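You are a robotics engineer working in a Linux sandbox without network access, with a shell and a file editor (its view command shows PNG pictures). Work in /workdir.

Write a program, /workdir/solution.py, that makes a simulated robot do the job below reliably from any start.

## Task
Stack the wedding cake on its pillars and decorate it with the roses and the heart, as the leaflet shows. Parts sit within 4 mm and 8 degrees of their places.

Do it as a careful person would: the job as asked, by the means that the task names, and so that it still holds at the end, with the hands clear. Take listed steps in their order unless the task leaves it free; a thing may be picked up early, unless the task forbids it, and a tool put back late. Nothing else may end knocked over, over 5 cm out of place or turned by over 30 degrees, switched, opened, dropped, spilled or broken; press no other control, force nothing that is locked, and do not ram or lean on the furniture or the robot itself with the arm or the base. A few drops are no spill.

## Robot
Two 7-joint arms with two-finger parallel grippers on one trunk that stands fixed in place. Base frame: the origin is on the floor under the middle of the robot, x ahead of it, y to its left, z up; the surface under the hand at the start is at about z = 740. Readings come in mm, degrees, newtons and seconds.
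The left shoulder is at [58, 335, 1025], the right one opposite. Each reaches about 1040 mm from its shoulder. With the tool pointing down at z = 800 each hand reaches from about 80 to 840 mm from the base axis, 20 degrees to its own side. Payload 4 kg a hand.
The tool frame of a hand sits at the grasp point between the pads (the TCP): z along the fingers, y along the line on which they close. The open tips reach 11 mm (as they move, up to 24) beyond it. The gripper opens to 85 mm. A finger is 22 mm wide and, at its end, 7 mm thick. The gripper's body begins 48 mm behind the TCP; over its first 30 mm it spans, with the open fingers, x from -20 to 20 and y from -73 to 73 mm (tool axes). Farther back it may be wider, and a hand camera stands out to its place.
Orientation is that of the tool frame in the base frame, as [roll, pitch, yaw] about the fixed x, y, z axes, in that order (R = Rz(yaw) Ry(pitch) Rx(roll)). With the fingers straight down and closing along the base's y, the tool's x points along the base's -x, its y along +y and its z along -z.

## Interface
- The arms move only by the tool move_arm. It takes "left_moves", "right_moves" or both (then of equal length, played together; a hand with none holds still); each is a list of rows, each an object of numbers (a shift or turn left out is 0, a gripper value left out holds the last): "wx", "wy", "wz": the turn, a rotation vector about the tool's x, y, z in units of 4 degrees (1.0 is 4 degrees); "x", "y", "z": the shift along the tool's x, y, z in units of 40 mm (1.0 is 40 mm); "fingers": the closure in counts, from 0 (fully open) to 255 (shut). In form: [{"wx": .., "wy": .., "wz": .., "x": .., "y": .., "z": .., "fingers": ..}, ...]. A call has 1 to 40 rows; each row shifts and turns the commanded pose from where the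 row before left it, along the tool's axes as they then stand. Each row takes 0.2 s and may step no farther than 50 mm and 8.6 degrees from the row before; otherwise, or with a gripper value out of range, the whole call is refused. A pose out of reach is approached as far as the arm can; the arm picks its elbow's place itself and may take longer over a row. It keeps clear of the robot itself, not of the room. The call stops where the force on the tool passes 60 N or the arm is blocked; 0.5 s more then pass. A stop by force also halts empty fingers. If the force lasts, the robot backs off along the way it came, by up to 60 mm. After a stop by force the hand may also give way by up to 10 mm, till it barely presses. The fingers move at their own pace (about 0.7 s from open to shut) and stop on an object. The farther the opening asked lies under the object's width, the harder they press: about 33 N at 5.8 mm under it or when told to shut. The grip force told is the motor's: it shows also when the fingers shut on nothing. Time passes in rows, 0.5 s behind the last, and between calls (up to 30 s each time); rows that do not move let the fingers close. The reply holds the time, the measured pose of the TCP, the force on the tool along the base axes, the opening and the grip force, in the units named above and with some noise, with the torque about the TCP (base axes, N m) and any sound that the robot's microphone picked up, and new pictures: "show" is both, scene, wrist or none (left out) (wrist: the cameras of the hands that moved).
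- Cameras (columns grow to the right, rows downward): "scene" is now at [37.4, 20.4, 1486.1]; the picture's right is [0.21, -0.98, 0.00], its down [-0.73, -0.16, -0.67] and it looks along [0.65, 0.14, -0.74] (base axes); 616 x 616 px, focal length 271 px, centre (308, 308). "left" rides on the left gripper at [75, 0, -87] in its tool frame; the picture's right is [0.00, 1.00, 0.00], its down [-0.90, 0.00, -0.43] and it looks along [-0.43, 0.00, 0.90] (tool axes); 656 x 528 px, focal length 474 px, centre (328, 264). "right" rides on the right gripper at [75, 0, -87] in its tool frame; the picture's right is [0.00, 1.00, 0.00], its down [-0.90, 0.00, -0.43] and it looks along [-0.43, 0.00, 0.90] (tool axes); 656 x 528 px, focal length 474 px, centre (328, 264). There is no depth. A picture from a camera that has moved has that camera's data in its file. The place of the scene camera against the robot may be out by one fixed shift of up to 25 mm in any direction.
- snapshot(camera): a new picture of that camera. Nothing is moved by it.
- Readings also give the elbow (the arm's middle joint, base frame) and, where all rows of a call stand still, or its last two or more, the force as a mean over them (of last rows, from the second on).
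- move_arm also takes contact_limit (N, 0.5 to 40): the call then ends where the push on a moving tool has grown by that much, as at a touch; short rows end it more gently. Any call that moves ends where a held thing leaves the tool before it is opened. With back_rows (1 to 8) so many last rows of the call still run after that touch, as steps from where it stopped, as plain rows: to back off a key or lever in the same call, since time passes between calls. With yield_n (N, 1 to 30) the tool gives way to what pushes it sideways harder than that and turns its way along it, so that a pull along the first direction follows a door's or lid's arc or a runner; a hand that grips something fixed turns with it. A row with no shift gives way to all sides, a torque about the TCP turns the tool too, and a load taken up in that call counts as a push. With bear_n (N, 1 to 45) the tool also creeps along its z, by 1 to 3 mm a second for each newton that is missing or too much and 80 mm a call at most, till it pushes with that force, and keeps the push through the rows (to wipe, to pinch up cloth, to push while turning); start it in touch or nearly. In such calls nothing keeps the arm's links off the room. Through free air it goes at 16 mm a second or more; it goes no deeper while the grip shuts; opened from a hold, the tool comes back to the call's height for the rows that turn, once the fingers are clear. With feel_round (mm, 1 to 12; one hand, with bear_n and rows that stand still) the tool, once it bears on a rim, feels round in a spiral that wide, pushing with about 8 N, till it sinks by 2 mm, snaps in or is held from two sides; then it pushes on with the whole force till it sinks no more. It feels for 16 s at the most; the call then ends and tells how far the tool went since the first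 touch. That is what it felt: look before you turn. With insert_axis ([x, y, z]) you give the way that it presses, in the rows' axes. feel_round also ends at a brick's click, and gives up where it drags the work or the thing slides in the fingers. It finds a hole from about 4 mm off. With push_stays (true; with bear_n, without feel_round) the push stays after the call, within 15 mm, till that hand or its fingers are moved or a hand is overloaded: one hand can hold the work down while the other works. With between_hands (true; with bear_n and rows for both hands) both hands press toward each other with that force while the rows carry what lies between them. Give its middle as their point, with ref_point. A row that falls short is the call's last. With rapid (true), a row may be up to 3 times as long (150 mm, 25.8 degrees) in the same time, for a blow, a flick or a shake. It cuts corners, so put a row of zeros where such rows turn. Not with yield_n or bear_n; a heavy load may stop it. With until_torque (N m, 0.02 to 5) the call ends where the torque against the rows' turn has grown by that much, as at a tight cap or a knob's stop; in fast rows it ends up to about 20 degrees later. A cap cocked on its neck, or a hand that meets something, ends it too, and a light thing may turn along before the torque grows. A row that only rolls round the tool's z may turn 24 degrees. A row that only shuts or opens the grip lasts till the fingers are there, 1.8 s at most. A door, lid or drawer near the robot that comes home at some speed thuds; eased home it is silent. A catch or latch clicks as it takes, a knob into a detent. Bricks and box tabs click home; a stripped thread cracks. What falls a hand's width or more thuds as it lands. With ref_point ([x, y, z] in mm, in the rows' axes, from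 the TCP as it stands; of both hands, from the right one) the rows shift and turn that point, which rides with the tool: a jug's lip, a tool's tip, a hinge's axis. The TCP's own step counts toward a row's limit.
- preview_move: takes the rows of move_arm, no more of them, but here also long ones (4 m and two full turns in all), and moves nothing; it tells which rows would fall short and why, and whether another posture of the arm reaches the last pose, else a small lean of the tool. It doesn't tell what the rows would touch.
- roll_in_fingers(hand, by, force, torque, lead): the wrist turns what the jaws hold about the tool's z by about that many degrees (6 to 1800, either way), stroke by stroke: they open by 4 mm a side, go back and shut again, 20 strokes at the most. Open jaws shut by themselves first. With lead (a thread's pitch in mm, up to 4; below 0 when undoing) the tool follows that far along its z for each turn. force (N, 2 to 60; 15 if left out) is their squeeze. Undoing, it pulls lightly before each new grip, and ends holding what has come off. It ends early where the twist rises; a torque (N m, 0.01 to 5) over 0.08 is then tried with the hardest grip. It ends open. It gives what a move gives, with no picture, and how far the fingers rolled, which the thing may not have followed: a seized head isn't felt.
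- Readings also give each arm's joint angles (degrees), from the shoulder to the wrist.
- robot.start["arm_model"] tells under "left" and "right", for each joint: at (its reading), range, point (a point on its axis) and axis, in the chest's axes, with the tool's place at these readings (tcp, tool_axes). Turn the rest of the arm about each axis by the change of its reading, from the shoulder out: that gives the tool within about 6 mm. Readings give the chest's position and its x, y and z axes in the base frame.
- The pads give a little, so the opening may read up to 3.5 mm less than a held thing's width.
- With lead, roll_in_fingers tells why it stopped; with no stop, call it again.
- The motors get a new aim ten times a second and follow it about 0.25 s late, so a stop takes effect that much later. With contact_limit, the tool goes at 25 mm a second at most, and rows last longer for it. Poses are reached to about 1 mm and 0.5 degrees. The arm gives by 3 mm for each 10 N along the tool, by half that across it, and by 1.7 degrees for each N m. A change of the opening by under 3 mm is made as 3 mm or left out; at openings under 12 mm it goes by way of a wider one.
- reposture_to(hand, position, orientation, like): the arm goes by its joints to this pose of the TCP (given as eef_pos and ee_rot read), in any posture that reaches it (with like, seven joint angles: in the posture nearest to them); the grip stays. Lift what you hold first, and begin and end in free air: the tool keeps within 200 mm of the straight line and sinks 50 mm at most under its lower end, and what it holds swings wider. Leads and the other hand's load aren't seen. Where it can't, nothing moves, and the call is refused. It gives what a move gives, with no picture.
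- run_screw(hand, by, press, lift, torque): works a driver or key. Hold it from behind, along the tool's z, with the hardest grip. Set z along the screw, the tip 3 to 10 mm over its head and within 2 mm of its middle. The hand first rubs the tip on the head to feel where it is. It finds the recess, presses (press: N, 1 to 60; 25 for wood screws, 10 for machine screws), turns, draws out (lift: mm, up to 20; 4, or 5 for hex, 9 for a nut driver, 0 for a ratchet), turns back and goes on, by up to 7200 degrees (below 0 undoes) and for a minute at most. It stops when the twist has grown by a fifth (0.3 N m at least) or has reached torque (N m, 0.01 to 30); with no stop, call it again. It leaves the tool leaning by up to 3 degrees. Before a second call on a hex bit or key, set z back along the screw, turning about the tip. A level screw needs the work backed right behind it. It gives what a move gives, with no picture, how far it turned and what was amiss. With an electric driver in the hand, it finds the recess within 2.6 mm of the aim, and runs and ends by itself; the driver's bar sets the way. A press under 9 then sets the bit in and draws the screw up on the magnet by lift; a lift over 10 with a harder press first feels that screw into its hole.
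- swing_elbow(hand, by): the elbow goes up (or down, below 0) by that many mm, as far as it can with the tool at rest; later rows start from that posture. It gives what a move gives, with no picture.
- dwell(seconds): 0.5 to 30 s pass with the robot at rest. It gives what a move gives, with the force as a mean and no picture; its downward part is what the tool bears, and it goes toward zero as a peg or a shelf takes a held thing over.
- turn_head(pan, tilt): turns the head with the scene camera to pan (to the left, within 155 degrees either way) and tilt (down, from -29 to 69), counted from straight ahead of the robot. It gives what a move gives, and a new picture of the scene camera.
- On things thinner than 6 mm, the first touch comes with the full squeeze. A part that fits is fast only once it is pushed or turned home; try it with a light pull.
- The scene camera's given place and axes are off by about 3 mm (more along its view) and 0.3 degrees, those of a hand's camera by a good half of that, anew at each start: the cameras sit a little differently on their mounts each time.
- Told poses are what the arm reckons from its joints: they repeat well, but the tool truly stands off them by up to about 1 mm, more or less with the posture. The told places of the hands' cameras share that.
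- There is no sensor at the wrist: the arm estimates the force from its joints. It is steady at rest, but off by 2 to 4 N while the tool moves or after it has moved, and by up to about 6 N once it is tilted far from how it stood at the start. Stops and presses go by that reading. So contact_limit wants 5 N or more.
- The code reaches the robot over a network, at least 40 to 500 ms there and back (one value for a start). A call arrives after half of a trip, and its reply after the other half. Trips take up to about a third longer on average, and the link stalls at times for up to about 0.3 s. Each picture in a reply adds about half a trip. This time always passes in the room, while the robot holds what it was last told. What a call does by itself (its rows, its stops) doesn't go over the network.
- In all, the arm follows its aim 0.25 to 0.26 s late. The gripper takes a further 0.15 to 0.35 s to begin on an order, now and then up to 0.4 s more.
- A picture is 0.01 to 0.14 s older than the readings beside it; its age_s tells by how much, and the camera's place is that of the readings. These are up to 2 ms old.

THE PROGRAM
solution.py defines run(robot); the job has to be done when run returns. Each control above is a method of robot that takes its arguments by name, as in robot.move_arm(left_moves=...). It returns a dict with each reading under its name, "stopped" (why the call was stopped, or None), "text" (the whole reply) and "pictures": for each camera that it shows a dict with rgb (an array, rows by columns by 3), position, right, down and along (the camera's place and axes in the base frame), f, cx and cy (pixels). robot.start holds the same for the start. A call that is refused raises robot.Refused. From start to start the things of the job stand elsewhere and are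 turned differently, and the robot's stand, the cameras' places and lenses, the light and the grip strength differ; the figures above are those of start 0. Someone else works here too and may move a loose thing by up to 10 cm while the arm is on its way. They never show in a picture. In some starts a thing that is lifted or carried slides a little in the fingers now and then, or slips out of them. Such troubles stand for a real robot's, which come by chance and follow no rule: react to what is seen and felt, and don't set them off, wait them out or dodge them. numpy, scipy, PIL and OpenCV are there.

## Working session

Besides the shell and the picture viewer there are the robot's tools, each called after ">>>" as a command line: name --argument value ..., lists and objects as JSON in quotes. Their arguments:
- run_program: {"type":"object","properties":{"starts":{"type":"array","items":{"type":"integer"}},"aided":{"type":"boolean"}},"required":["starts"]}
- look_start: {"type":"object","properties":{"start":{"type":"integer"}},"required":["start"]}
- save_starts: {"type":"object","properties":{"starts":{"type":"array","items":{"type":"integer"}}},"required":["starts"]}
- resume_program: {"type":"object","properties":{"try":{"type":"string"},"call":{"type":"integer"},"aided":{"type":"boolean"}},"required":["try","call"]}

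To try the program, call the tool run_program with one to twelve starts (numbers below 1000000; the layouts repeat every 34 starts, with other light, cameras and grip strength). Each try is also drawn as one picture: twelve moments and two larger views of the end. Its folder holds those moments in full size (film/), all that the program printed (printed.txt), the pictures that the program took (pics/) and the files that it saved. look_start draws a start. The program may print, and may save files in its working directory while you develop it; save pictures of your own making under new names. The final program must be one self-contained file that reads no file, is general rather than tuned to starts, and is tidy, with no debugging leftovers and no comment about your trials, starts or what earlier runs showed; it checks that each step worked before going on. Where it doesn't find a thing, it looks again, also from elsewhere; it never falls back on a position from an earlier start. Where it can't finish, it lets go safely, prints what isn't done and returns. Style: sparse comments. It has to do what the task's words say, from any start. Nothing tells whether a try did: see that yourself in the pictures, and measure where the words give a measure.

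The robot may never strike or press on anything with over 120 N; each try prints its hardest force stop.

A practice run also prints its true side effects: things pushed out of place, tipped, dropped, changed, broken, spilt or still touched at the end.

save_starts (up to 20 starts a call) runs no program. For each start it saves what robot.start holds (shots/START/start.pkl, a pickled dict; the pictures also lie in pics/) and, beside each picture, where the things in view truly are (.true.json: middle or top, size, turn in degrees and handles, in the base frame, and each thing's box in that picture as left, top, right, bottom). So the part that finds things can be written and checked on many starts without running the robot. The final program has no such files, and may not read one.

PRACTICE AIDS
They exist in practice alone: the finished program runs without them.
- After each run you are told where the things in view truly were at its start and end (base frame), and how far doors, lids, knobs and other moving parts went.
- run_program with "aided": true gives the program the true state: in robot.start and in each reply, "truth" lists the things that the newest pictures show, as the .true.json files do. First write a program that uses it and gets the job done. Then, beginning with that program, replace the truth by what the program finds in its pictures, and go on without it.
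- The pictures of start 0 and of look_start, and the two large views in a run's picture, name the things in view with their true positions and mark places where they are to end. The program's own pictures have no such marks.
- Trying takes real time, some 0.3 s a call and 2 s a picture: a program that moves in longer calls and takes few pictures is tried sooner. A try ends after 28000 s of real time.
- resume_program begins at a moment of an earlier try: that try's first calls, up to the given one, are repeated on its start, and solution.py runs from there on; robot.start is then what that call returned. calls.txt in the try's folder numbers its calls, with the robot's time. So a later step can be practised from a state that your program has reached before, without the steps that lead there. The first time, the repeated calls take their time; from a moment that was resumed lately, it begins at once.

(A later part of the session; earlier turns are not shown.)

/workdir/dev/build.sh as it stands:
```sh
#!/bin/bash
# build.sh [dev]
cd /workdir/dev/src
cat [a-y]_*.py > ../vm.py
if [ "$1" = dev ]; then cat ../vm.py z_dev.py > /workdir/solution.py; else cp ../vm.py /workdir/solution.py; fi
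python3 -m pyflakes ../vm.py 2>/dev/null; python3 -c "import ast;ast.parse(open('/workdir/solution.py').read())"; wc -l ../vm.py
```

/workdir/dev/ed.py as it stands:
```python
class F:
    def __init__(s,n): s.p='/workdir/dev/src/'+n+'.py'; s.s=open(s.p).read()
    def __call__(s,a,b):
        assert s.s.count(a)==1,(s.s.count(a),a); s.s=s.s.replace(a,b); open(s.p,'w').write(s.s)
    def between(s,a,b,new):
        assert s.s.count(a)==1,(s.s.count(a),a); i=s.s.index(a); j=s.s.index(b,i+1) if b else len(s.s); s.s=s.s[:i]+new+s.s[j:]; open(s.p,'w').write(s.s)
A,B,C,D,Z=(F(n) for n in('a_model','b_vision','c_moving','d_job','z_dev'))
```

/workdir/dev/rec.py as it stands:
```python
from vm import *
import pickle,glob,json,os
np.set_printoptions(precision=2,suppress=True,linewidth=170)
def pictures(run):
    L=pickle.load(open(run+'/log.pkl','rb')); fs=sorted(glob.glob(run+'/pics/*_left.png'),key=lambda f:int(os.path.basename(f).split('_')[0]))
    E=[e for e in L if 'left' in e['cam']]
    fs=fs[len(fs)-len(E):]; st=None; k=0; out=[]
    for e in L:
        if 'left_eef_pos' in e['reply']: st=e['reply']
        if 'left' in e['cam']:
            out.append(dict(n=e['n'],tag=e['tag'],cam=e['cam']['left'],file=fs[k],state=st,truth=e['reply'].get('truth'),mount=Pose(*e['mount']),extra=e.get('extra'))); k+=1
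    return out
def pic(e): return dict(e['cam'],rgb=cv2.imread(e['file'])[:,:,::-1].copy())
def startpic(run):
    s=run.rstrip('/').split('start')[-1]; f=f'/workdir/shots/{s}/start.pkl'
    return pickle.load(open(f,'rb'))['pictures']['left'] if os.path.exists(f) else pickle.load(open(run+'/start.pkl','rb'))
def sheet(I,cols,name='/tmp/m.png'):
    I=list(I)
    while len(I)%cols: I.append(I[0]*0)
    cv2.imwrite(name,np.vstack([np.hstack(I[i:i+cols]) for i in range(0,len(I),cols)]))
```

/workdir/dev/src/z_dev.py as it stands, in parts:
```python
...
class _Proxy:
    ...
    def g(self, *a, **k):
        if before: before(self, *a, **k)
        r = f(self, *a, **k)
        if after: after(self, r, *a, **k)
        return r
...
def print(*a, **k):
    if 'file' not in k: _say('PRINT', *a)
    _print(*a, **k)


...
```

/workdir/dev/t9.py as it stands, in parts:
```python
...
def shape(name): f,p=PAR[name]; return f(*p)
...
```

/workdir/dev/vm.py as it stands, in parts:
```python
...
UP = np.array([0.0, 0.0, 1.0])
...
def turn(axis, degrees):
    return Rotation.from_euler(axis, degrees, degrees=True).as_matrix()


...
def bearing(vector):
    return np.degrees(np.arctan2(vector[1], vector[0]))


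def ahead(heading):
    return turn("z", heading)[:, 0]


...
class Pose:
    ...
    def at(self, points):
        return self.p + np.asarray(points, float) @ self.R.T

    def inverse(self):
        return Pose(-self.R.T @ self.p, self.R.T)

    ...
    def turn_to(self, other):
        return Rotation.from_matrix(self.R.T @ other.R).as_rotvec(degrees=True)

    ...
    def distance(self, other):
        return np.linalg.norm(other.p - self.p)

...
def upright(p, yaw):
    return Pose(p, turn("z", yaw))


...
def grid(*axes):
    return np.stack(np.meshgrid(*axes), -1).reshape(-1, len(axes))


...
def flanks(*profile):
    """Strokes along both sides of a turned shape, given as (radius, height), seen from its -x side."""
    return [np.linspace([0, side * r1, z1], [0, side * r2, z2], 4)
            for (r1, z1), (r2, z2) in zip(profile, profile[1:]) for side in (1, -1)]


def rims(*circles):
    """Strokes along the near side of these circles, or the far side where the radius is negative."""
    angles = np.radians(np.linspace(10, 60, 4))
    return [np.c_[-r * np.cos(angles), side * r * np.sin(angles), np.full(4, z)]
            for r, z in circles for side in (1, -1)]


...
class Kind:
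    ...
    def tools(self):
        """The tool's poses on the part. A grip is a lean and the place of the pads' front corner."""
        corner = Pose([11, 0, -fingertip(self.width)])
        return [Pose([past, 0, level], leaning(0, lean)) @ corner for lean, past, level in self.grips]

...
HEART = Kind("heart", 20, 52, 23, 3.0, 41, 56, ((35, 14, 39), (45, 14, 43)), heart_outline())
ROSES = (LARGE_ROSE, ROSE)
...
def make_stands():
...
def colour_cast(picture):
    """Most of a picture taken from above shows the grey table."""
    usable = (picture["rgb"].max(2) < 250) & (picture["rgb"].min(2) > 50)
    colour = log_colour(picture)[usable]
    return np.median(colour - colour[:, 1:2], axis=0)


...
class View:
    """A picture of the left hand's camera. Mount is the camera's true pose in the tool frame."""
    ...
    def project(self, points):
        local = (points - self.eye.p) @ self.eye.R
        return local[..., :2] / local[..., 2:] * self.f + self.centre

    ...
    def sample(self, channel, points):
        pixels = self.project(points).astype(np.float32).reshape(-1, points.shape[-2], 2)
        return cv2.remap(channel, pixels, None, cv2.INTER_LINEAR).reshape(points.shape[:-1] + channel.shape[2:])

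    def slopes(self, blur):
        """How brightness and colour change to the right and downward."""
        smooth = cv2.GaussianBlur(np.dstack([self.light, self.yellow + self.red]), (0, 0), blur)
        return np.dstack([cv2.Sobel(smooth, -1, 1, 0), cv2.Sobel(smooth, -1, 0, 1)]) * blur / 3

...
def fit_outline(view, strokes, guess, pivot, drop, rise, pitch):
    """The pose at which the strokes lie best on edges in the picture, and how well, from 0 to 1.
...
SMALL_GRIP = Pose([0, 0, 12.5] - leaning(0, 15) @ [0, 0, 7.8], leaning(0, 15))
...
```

View /tmp/m.png

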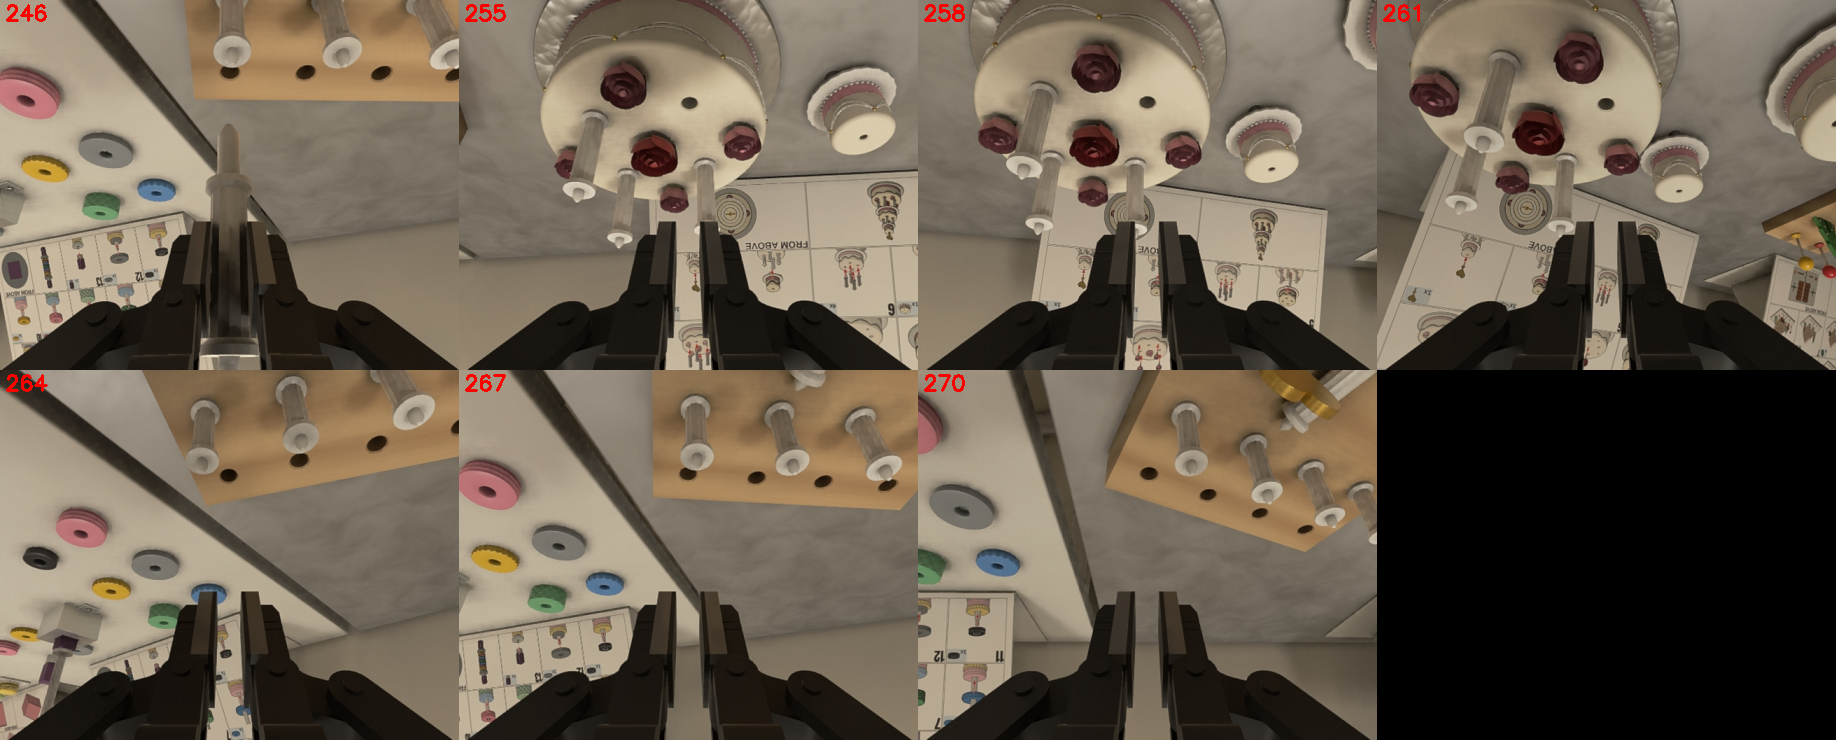

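```bash
cd /workdir/dev; cp -r src src_v2; python3 - <<'E'
from ed import *
B.between('def fit_outline','def standing','''def fit_outline(view, strokes, guess, pivot, drop, rise, pitch, roll=0):
    """The pose at which the strokes lie best on edges in the picture, and how well, from 0 to 1.
    It may lie lower or higher than the guess, and pitched or rolled about the height of the pivot."""
    def cost(trials, slopes):
        R = Rotation.from_euler("xy", trials[:, 3:], degrees=True).as_matrix()
        points = guess.at((strokes - pivot * UP) @ R.transpose(0, 2, 1)[:, None] + pivot * UP + trials[:, None, None, :3])
        along = np.gradient(view.project(points), axis=2)
        along /= np.linalg.norm(along, axis=3, keepdims=True)
        change = view.sample(slopes, points.reshape(len(trials), -1, 3)).reshape(*points.shape[:3], 4)
        edges = np.linalg.norm((change[..., :2] * along[..., 1:] - change[..., 2:] * along[..., :1]).mean(2), axis=2)
        return np.abs(trials) @ [0.006, 0.006, 0.002, 0.002, 0.002] - (edges / (edges + 0.08)).mean(1)

    depth, coarse = min(pitch, 4), 2 if roll else 1
    soft, sharp = view.slopes(1.6), view.slopes(0.8)
    trials = grid(np.linspace(-depth, depth, 5), [0], np.arange(-drop, rise, 0.4 * coarse),
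                  np.arange(-roll, roll + 1, 2), np.arange(-pitch, pitch + 1, coarse))
    costs = np.concatenate([cost(part, soft) for part in np.array_split(trials, len(trials) // 2000 + 1)])
    trials = trials[np.argsort(costs)[:80]]
    trials += np.random.default_rng(0).normal(size=trials.shape) * [0.3, 0.3, 0, 0.3, 0]
    bounds = [(-1.5 * depth, 1.5 * depth), (-2, 2), (-drop, rise), (-roll - 2, roll + 2), (-pitch, pitch)]
    best = differential_evolution(lambda q: cost(q.T, sharp), bounds, strategy="rand1bin", maxiter=40, tol=1e-3,
                                  mutation=(0.4, 0.8), recombination=0.95, seed=0, polish=False, init=trials,
                                  updating="deferred", vectorized=True)
    x, y, z, rolled, pitched = best.x * [1, bool(roll), 1, bool(roll), 1]
    return guess @ Pose([x, y, z + pivot], turn("xy", [rolled, pitched])) @ Pose(-pivot * UP), -best.fun


def fit_hold(view, kind, tool):
    """The tool's pose on the part in its fingers, which may have slid."""
    guess, pivot = view.tool @ tool.inverse(), tool.at([0, 0, 12])[2]
    near, wide = ((3, 3, 0), (10, 6, 0)) if kind in ROSES else ((3, 3, 2), (20, 12, 24, 14 * (kind is HEART)))
    (near, near_score), (wide, wide_score) = (fit_outline(view, kind.outline, guess, pivot, *limits)
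                                              for limits in (near, wide))
    part, tip = wide if wide_score > near_score + 0.04 else near, Pose([0, 0, -kind.spike])
    return part.inverse() @ view.tool if (part @ tip).distance(guess @ tip) > 2 else tool


''')
E
./build.sh dev; cat > t14.py <<'E'
from rec import *
import time,sys
run='../runs/025_start18'
cast=colour_cast(startpic(run)); I=[]
tool=HEART.tools()[0]
for e in pictures(run):
    if 513<e['n']<555:
        v=View(pic(e),e['mount'],cast); t0=time.process_time()
        if e['n']==514:
            tool=max(HEART.tools(),key=lambda t:fit_outline(v,HEART.outline,v.tool@t.inverse(),t.at([0,0,12])[2],3,3,2)[1])
        guess,pivot=v.tool@tool.inverse(),tool.at([0,0,12])[2]
        p,s=fit_outline(v,HEART.outline,guess,pivot,20,12,24,14); d=guess.inverse()@p
        print(e['n'],'%.2f'%s,'tip',d.at([0,0,-23])+[0,0,23],'rot',Pose([0,0,0]).turn_to(d),'near %.2f'%fit_outline(v,HEART.outline,guess,pivot,3,3,2)[1],'%.1fs'%(time.process_time()-t0))
        im=cv2.resize(cv2.imread(e['file']),None,fx=2,fy=2)
        for st in HEART.outline: cv2.polylines(im,[np.int32((v.project(p.at(st))*2+.5)*16)],False,(0,255,0),1,cv2.LINE_AA,4)
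        I.append(im[330:880,440:870])
sheet(I[:12],4)
E
python3 t14.py
```

```text
1215 ../vm.py
514 0.84 tip [-0.16 -0.71 -0.03] rot [-0.64  0.15  0.  ] near 0.84 1.6s
515 0.83 tip [-0.21 -0.78  0.02] rot [-0.71  0.18  0.  ] near 0.83 1.5s
518 0.80 tip [ 0.11 -8.15  1.59] rot [-7.32 -0.11 -0.01] near 0.53 1.6s
521 0.74 tip [ 0.11 -7.96  1.55] rot [-7.12 -0.11 -0.01] near 0.47 1.6s
528 0.71 tip [ -0.18 -10.74   2.8 ] rot [-9.65  0.12  0.01] near 0.36 1.6s
531 0.68 tip [ -2.29 -10.62   4.65] rot [-9.54 -0.99 -0.08] near 0.48 1.6s
534 0.72 tip [ -0.31 -10.71   2.75] rot [-9.64  0.3   0.03] near 0.31 1.5s
541 0.80 tip [  0.17 -10.96   2.8 ] rot [-9.82 -0.1  -0.01] near 0.34 1.5s
544 0.78 tip [ -0.01 -10.89   2.76] rot [-9.76 -0.   -0.  ] near 0.44 1.5s
547 0.79 tip [ -0.11 -10.92   2.8 ] rot [-9.79  0.12  0.01] near 0.37 1.6s
550 0.77 tip [  0.08 -10.92   2.77] rot [-9.78 -0.09 -0.01] near 0.40 1.5s
553 0.78 tip [ -0.   -10.91   2.78] rot [-9.78  0.02  0.  ] near 0.40 1.6s
```

View /tmp/m.png

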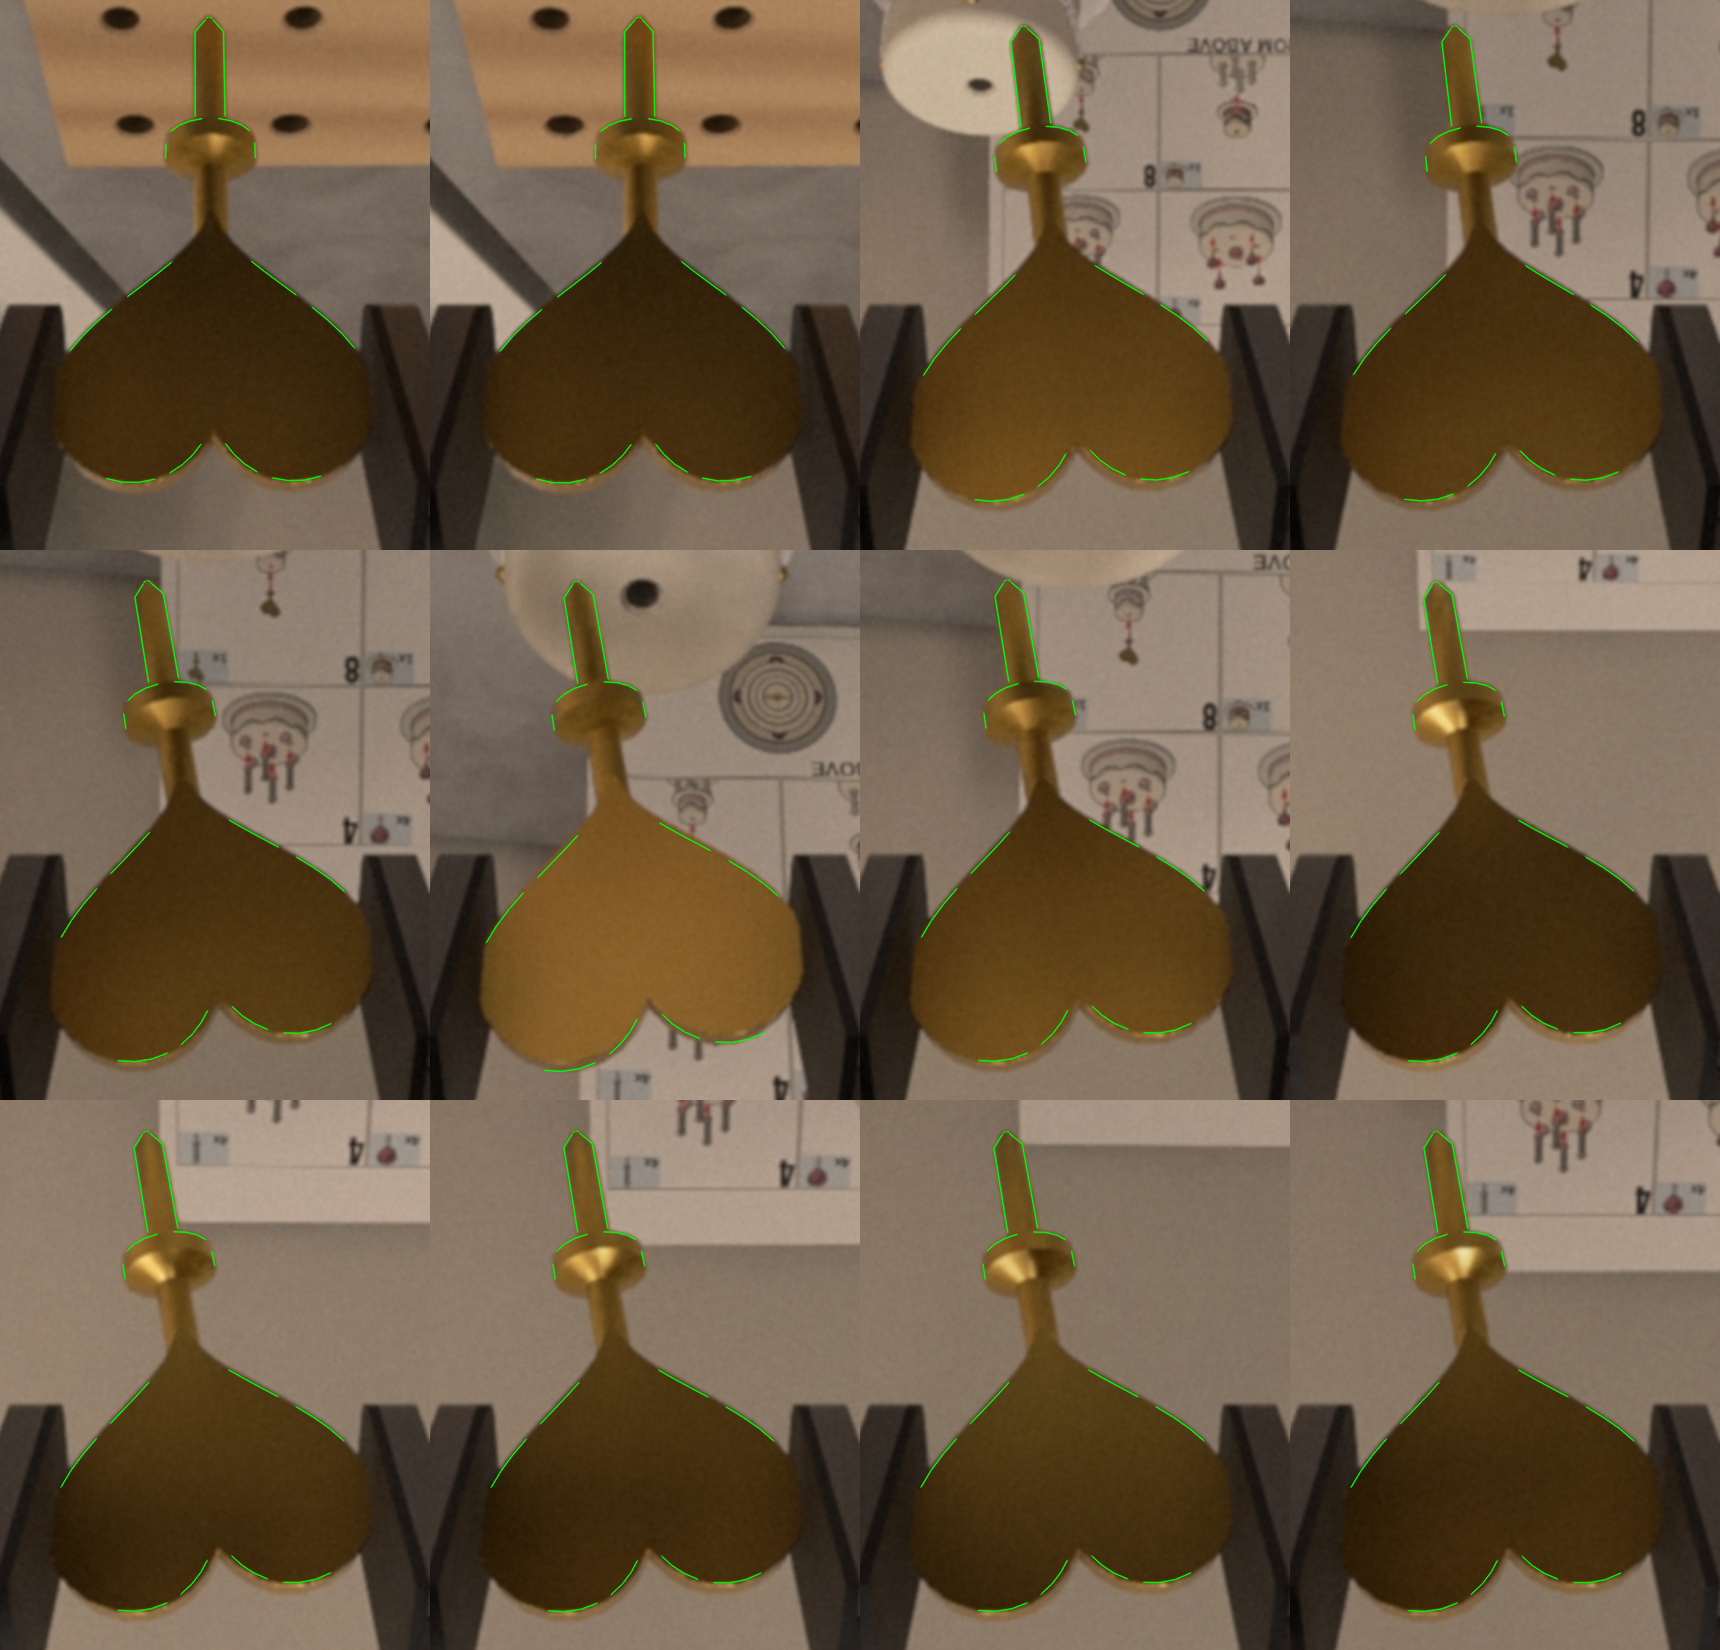

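```bash
cd /workdir/dev; cat > t15.py <<'E'
from rec import *
import time,sys
I=[]
for run in ('../runs/025_start42','../runs/025_start13','../runs/025_start41'):
  cast=colour_cast(startpic(run)) if os.path.exists('/workdir/shots/'+run.split('start')[-1]) else 0
  for e in pictures(run):
    t=[t for t in e['truth'] or [] if 'small cake' in t['name']]
    if 'stack_small' in e['tag'] and t and e['state']['left_grip_width']<80 and t[0]['tilt']==0 and len(I)<4:
        v=View(pic(e),e['mount'],cast); t=t[0]
        p=upright((v.tool@SMALL_GRIP.inverse()).p,v.tool.yaw+180); print(e['n'],p.p,t['centre'],t['foot_top_z'])
        im=cv2.resize(cv2.imread(e['file']),None,fx=2,fy=2)
        for st in rims((41,10),(41,12.5),(27,27),(27,59))+flanks((27,22),(27,52)): cv2.polylines(im,[np.int32((v.project(p.at(st))*2+.5)*16)],False,(0,255,0),1,cv2.LINE_AA,4)
        I.append(im[350:1056,280:1030])
sheet(I,2)
E
python3 t15.py
```

```text
437 [ 552.4   184.37 1083.41] [681.0, 369.0, 769.0] [740.0, 799.0]
440 [657.44 366.06 905.  ] [681.0, 369.0, 769.0] [740.0, 799.0]
456 [682.51 370.4  764.82] [682.0, 369.0, 794.0] [764.0, 823.0]
437 [ 546.47  202.76 1082.7 ] [708.0, 383.0, 769.0] [740.0, 799.0]
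```

View /tmp/m.png

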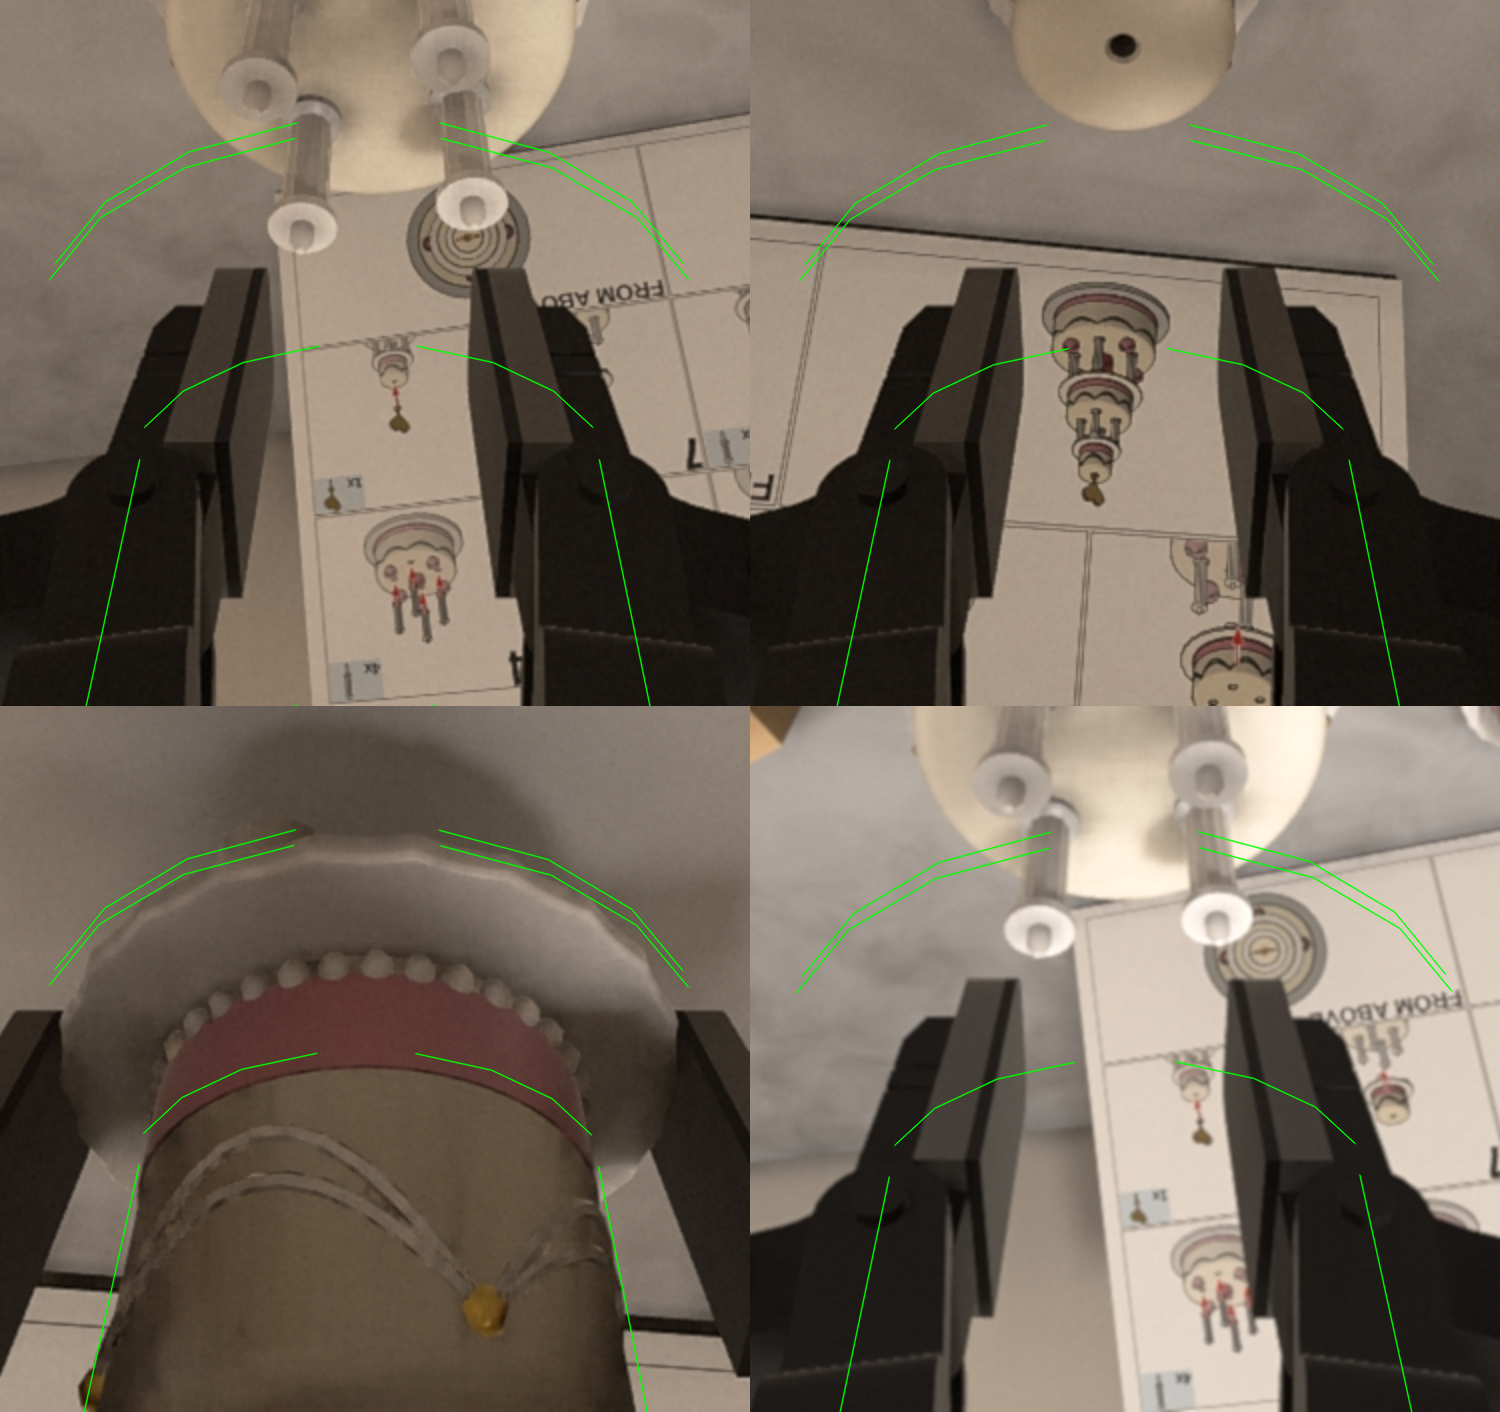

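```bash
cd /workdir/dev; cat > t15.py <<'E'
from rec import *
import time,sys
def arcs(r,z,a0,a1,n):
    A=np.radians(np.linspace(a0,a1,4*n)).reshape(n,4)
    return [np.c_[-r*np.cos(a),s*r*np.sin(a),np.full(4,z)] for a in A for s in(1,-1)]
O=np.array(rims((40,10.3),(27.3,29),(27.3,29))+flanks((27.3,30),(27.3,50))) if sys.argv[1]=='a' else np.array(arcs(40,10.3,5,70,2)+arcs(27.3,29,5,70,2)+flanks((27.3,30),(27.3,50)))
I=[]
for run in ['../runs/025_start%d'%k for k in (42,13,41,39,18)]+glob.glob('../runs/027*'):
  P=pictures(run); cast=colour_cast(pic(P[0])); n=0
  for e in P:
    t=[t for t in e['truth'] or [] if 'small cake' in t['name']]
    if t and 60<e['state']['left_grip_width']<80 and n<4:
        v=View(pic(e),e['mount'],cast); t=t[0]; g=v.tool@SMALL_GRIP.inverse()
        if np.linalg.norm(g.at([0,0,29])-t['centre'])>20: continue
        n+=1
        p,s=fit_outline(v,O,g,12.5,10,6,20); d=g.inverse()@p; pn,sn=fit_outline(v,O,g,12.5,3,3,2)
        print(run[8:],e['n'],'%.2f near %.2f'%(s,sn),'grip',d.at([0,0,12.5])-[0,0,12.5],'tilt %.1f true'%p.tilt,t['tilt'],'centre err',(p.at([0,0,29.5])-t['centre']).round(1),'nominal',(g.at([0,0,29.5])-t['centre']).round(1))
E
python3 t15.py a; python3 t15.py b | head -17
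```

```text
025_start42 456 0.63 near 0.55 grip [ 1.14 -0.    1.54] tilt 8.7 true 0 centre err [4.1 2.1 1.7] nominal [0.5 1.5 0.3]
025_start42 459 0.54 near 0.51 grip [ 1.19 -0.    4.85] tilt 1.6 true 15 centre err [6.2 2.4 9.3] nominal [5.5 2.2 4.4]
025_start42 466 0.50 near 0.52 grip [ 1.02  0.   -2.07] tilt 3.2 true 15 centre err [ 5.1 -0.5  2.2] nominal [ 5.  -0.5  4.3]
025_start42 469 0.53 near 0.49 grip [ 3.38 -0.   -4.97] tilt 16.8 true 15 centre err [ 3.8  0.8 -2.1] nominal [5.3 1.1 3.6]
025_start13 459 0.63 near 0.50 grip [ 0.16 -0.    0.65] tilt 19.5 true 0 centre err [1.8 1.2 0.7] nominal [-4.   0.2  1. ]
025_start13 463 0.61 near 0.51 grip [ 3.37 -0.   -2.11] tilt 12.7 true 0 centre err [ 3.8  2.3 -1.4] nominal [-2.9 -0.2  1.1]
025_start13 464 0.61 near 0.45 grip [ 3.61 -0.   -1.98] tilt 12.2 true 0 centre err [ 3.9  2.3 -1.2] nominal [-2.9 -0.2  1.1]
025_start41 453 0.63 near 0.58 grip [ 4.02 -0.    1.57] tilt 1.0 true 0 centre err [3.3 0.9 1.7] nominal [-0.9 -0.2  0.1]
025_start41 457 0.61 near 0.55 grip [3.93 0.   1.87] tilt 0.6 true 0 centre err [3.3 0.7 1.6] nominal [-0.6 -0.8 -0.3]
025_start41 458 0.62 near 0.57 grip [ 4.58 -0.    0.83] tilt 0.4 true 0 centre err [3.6 0.8 0.5] nominal [-0.6 -0.8 -0.3]
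025_start39 453 0.74 near 0.60 grip [ 0.61 -0.    4.85] tilt 0.3 true 8 centre err [1.9 0.5 7.6] nominal [1.4 0.4 2.7]
025_start39 456 0.65 near 0.57 grip [ 1.77 -0.    5.27] tilt 4.6 true 9 centre err [2.9 0.2 7.9] nominal [2.5 0.1 2.7]
025_start39 457 0.64 near 0.56 grip [1.82 0.   5.39] tilt 5.1 true 9 centre err [2.8 0.2 8. ] nominal [2.5 0.1 2.7]
025_start18 486 0.55 near 0.51 grip [ 1.81 -0.    0.88] tilt 12.0 true 0 centre err [5.7 1.1 1.1] nominal [ 0.6 -0.4  0.6]
025_start18 490 0.56 near 0.51 grip [ 2.03 -0.    1.8 ] tilt 9.9 true 0 centre err [ 4.6 -0.4  2.8] nominal [-0.2 -0.   1.3]
025_start18 491 0.57 near 0.51 grip [ 5.99 -0.   -1.25] tilt 5.9 true 0 centre err [ 3.9 -0.4 -0.1] nominal [-0.2 -0.   1.3]
027_start0 15 0.47 near 0.43 grip [-0.31 -0.    2.14] tilt 8.0 true 0 centre err [1.3 1.1 4.2] nominal [-0.7  0.6  2.2]
027_start0 29 0.47 near 0.40 grip [-0.24  0.    1.78] tilt 9.2 true 0 centre err [-0.   1.1  1.8] nominal [-2.4  0.5  0.3]
027_start0 43 0.52 near 0.45 grip [ 3.8  -0.   -1.38] tilt 7.7 true 0 centre err [ 5.7  2.3 -0.1] nominal [-0.2  0.9  1.4]
027_start0 57 0.44 near 0.42 grip [-1.06 -0.    5.53] tilt 3.3 true 0 centre err [-2.4 -0.2  4.4] nominal [-2.3 -0.2 -1.1]
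027_start34 15 0.62 near 0.52 grip [ 4.53  0.   -0.68] tilt 16.3 true 0 centre err [ 8.6  2.1 -0.9] nominal [-0.6 -0.1  0.5]
027_start34 29 0.52 near 0.50 grip [ 4.77  0.   -3.18] tilt 18.3 true 0 centre err [ 6.7  1.8 -5.6] nominal [-3.1 -0.7 -1.6]
027_start34 43 0.60 near 0.44 grip [ 4.86 -0.   -3.06] tilt 19.9 true 0 centre err [ 8.4  2.6 -2.8] nominal [-1.9  0.   1.3]
027_start34 57 0.50 near 0.44 grip [ 5.9  0.  -8.6] tilt 19.6 true 0 centre err [ 9.4  2.2 -9.1] nominal [-1.8 -0.6  0.4]
027_start68 15 0.62 near 0.50 grip [ 3.35 -0.    2.85] tilt 11.3 true 0 centre err [5.9 1.3 4.1] nominal [-0.5 -0.3  1.6]
027_start68 29 0.61 near 0.52 grip [ 4.64 -0.    1.26] tilt 9.8 true 0 centre err [6.4 1.3 1.1] nominal [-0.9 -0.5  0.1]
027_start68 43 0.61 near 0.56 grip [ 4.66 -0.   -2.01] tilt 9.0 true 0 centre err [6.5 1.5 1.3] nominal [-0.7 -0.2  3.5]
027_start68 57 0.60 near 0.51 grip [2.97 0.   3.03] tilt 8.0 true 1 centre err [4.2 1.2 4.8] nominal [-1.  -0.2  1.9]
027_start102 15 0.63 near 0.53 grip [ 3.54  0.   -0.49] tilt 7.4 true 0 centre err [ 5.4  1.2 -0.3] nominal [-0.2 -0.2  0.3]
027_start102 29 0.59 near 0.49 grip [ 5.96 -0.   -4.71] tilt 12.5 true 0 centre err [ 8.3  1.9 -3.8] nominal [-1.  -0.5  1.3]
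027_start102 43 0.60 near 0.51 grip [ 4.25 -0.   -1.66] tilt 9.0 true 0 centre err [ 4.9  1.3 -0.7] nominal [-1.9 -0.4  1.2]
027_start102 57 0.61 near 0.53 grip [ 3.28  0.   -0.66] tilt 9.9 true 0 centre err [ 5.6  0.9 -0.2] nominal [-0.5 -0.6  0.7]
025_start42 456 0.65 near 0.62 grip [ 4.11 -0.    0.02] tilt 4.1 true 0 centre err [3.3 2.  0.3] nominal [0.5 1.5 0.3]
025_start42 459 0.52 near 0.41 grip [ 0.31  0.   -0.2 ] tilt 19.1 true 15 centre err [0.5 0.9 3.3] nominal [5.5 2.2 4.4]
025_start42 466 0.47 near 0.40 grip [ 2.32 -0.   -4.53] tilt 15.3 true 15 centre err [ 2.9 -0.1 -0.8] nominal [ 5.  -0.5  4.3]
025_start42 469 0.50 near 0.40 grip [ 3.2  -0.   -4.82] tilt 17.3 true 15 centre err [ 3.5  0.8 -2. ] nominal [5.3 1.1 3.6]
025_start13 459 0.57 near 0.44 grip [ 5.85 -0.   -0.45] tilt 2.5 true 0 centre err [1.1 1.1 0.6] nominal [-4.   0.2  1. ]
025_start13 463 0.54 near 0.52 grip [ 5.98 -0.   -0.3 ] tilt 3.2 true 0 centre err [1.9 1.6 0.9] nominal [-2.9 -0.2  1.1]
025_start13 464 0.54 near 0.52 grip [ 4.83 -0.    2.34] tilt 6.2 true 0 centre err [-0.1  0.9  3.4] nominal [-2.9 -0.2  1.1]
025_start41 453 0.67 near 0.56 grip [ 5.97 -0.   -3.23] tilt 0.1 true 0 centre err [ 4.8  1.3 -3.1] nominal [-0.9 -0.2  0.1]
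025_start41 457 0.63 near 0.52 grip [ 5.08  0.   -3.23] tilt 1.1 true 0 centre err [ 4.5  1.1 -3.5] nominal [-0.6 -0.8 -0.3]
025_start41 458 0.63 near 0.54 grip [ 5.08  0.   -3.38] tilt 1.5 true 0 centre err [ 4.7  1.1 -3.7] nominal [-0.6 -0.8 -0.3]
025_start39 453 0.65 near 0.48 grip [ 2.48 -0.   -1.25] tilt 10.2 true 8 centre err [0.9 0.3 1.2] nominal [1.4 0.4 2.7]
025_start39 456 0.58 near 0.50 grip [1.87 0.   0.09] tilt 13.7 true 9 centre err [ 0.4 -0.2  2.3] nominal [2.5 0.1 2.7]
025_start39 457 0.60 near 0.51 grip [ 1.88 -0.   -0.04] tilt 13.5 true 9 centre err [ 0.5 -0.2  2.2] nominal [2.5 0.1 2.7]
025_start18 486 0.61 near 0.52 grip [ 5.93 -0.   -4.66] tilt 0.3 true 0 centre err [ 6.2  1.3 -4.1] nominal [ 0.6 -0.4  0.6]
025_start18 490 0.63 near 0.55 grip [ 5.62 -0.   -3.83] tilt 0.9 true 0 centre err [ 5.  -0.5 -2.6] nominal [-0.2 -0.   1.3]
025_start18 491 0.63 near 0.55 grip [ 5.43  0.   -3.37] tilt 1.3 true 0 centre err [ 4.7 -0.4 -2.1] nominal [-0.2 -0.   1.3]
027_start0 15 0.42 near 0.38 grip [-0.79  0.    5.85] tilt 8.1 true 0 centre err [-3.8 -0.2  7.9] nominal [-0.7  0.6  2.2]
```

```bash
cd /workdir/dev; cat > t15.py <<'E'
from rec import *
import time,sys,re
def ribbon_edge(view, stand, place):
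    heights = np.arange(6, 48, 0.25)
    toward = bearing(view.eye.p - place.p)
    points = np.array([place.p + ahead(toward + a) * stand.radius + heights[:, None] * UP for a in range(-20, 21, 5)])
    red = np.median(view.sample(view.red, points), axis=0)
    m=red>max(0.12,red.max()/2)
    return (heights[m].min(),heights[m].max(),red.max()) if m.any() else None
S=make_stands()[3]
for run in ['../runs/025_start%d'%k for k in (42,13,41,39,18)]+glob.glob('../runs/027*'):
  P=pictures(run); cast=colour_cast(pic(P[0])); n=0; U={}
  for l in open(run+'/dev.txt'):
    m=re.match(r'\[c(\d+).* upd small tier \w+ \[(.*?)\]',l)
    if m: U[int(m[1])]=np.array(m[2].split(),float)
  out=[]
  for e in P:
    t=[t for t in e['truth'] or [] if 'small cake' in t['name']]
    if not t: continue
    v=View(pic(e),e['mount'],cast); t=t[0]; g=v.tool@SMALL_GRIP.inverse(); d=np.linalg.norm(g.at([0,0,29])-t['centre'])
    w=e['state']['left_grip_width']
    if 60<w<80 and d<20: out.append('held t%d %s'%(t['tilt'],np.round(ribbon_edge(v,S,g) or 0,1)))
    elif w>80 and d<80 and t['centre'][2]<775: out.append('table %d %s'%(d,np.round(ribbon_edge(v,S,Pose(U[max(k for k in U if k<=e['n'])])) or 0,1)))
  print(run[8:],' | '.join(out[:9]))
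E
python3 t15.py
```

```text
025_start42 table 70 [17.8 29.   0.4] | table 49 [17.8 29.   0.4] | table 27 [17.8 28.8  0.4] | held t0 [17.5 28.8  0.4] | held t15 [ 6.5 14.8  0.4] | held t15 [ 6.5 14.8  0.4] | held t15 [ 6.2 14.5  0.4] | held t15 [ 6.2 14.5  0.4] | held t15 [ 6.2 14.5  0.4]
025_start13 table 74 [18.5 30.   0.4] | table 52 [18.5 30.   0.4] | table 30 [18.8 29.8  0.4] | held t0 [19.5 30.   0.4] | held t0 [19.2 30.   0.4] | held t0 [19.2 30.   0.4]
025_start41 table 72 [17.8 29.2  0.4] | table 50 [17.8 29.2  0.4] | table 28 [18.  29.2  0.4] | held t0 [18.5 29.8  0.4] | held t0 [18.2 29.8  0.4] | held t0 [18.5 29.8  0.4]
025_start39 table 72 [18.  29.2  0.4] | table 51 [17.8 29.   0.4] | table 29 [17.8 29.   0.4] | held t8 [11.8 21.8  0.4] | held t9 [10.5 20.5  0.4] | held t9 [10.5 20.2  0.4]
025_start18 table 72 [17.8 28.8  0.4] | table 49 [17.2 28.5  0.4] | table 28 [17.2 28.8  0.4] | held t0 [16.8 28.2  0.4] | held t0 [16.8 28.5  0.4] | held t0 [16.8 28.5  0.4]
027_start0 table 72 [18.2 29.5  0.4] | held t0 [16.8 28.   0.4] | table 73 [18.8 30.   0.4] | held t0 [20.  30.8  0.4] | table 75 [18.2 29.5  0.4] | held t0 [17.2 28.5  0.4] | table 73 [18.2 29.5  0.4] | held t0 [20.8 31.8  0.4] | table 74 [19.  30.   0.4]
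027_start34 table 72 [18.2 29.2  0.4] | held t0 [17.5 28.8  0.4] | table 73 [18.5 29.5  0.4] | held t0 [21.5 32.5  0.4] | table 75 [18.5 29.8  0.4] | held t0 [18.2 29.5  0.4] | table 75 [18.8 30.   0.4] | held t0 [18.2 29.2  0.4] | table 74 [18.2 29.5  0.4]
027_start68 table 73 [18.  29.2  0.4] | held t0 [17.5 29.   0.4] | table 74 [18.  29.2  0.4] | held t0 [18.5 29.8  0.4] | table 73 [18.  29.   0.4] | held t0 [15.5 27.   0.4] | table 72 [18.  29.2  0.4] | held t1 [16.5 27.8  0.4] | table 74 [18.  29.5  0.4]
027_start102 table 73 [18.  29.2  0.4] | held t0 [17.8 29.   0.4] | table 73 [18.  29.2  0.4] | held t0 [17.5 28.8  0.4] | table 74 [18.2 29.5  0.4] | held t0 [18.5 29.8  0.4] | table 74 [18.2 29.5  0.4] | held t0 [18.  29.5  0.4] | table 74 [18.2 29.5  0.4]
```

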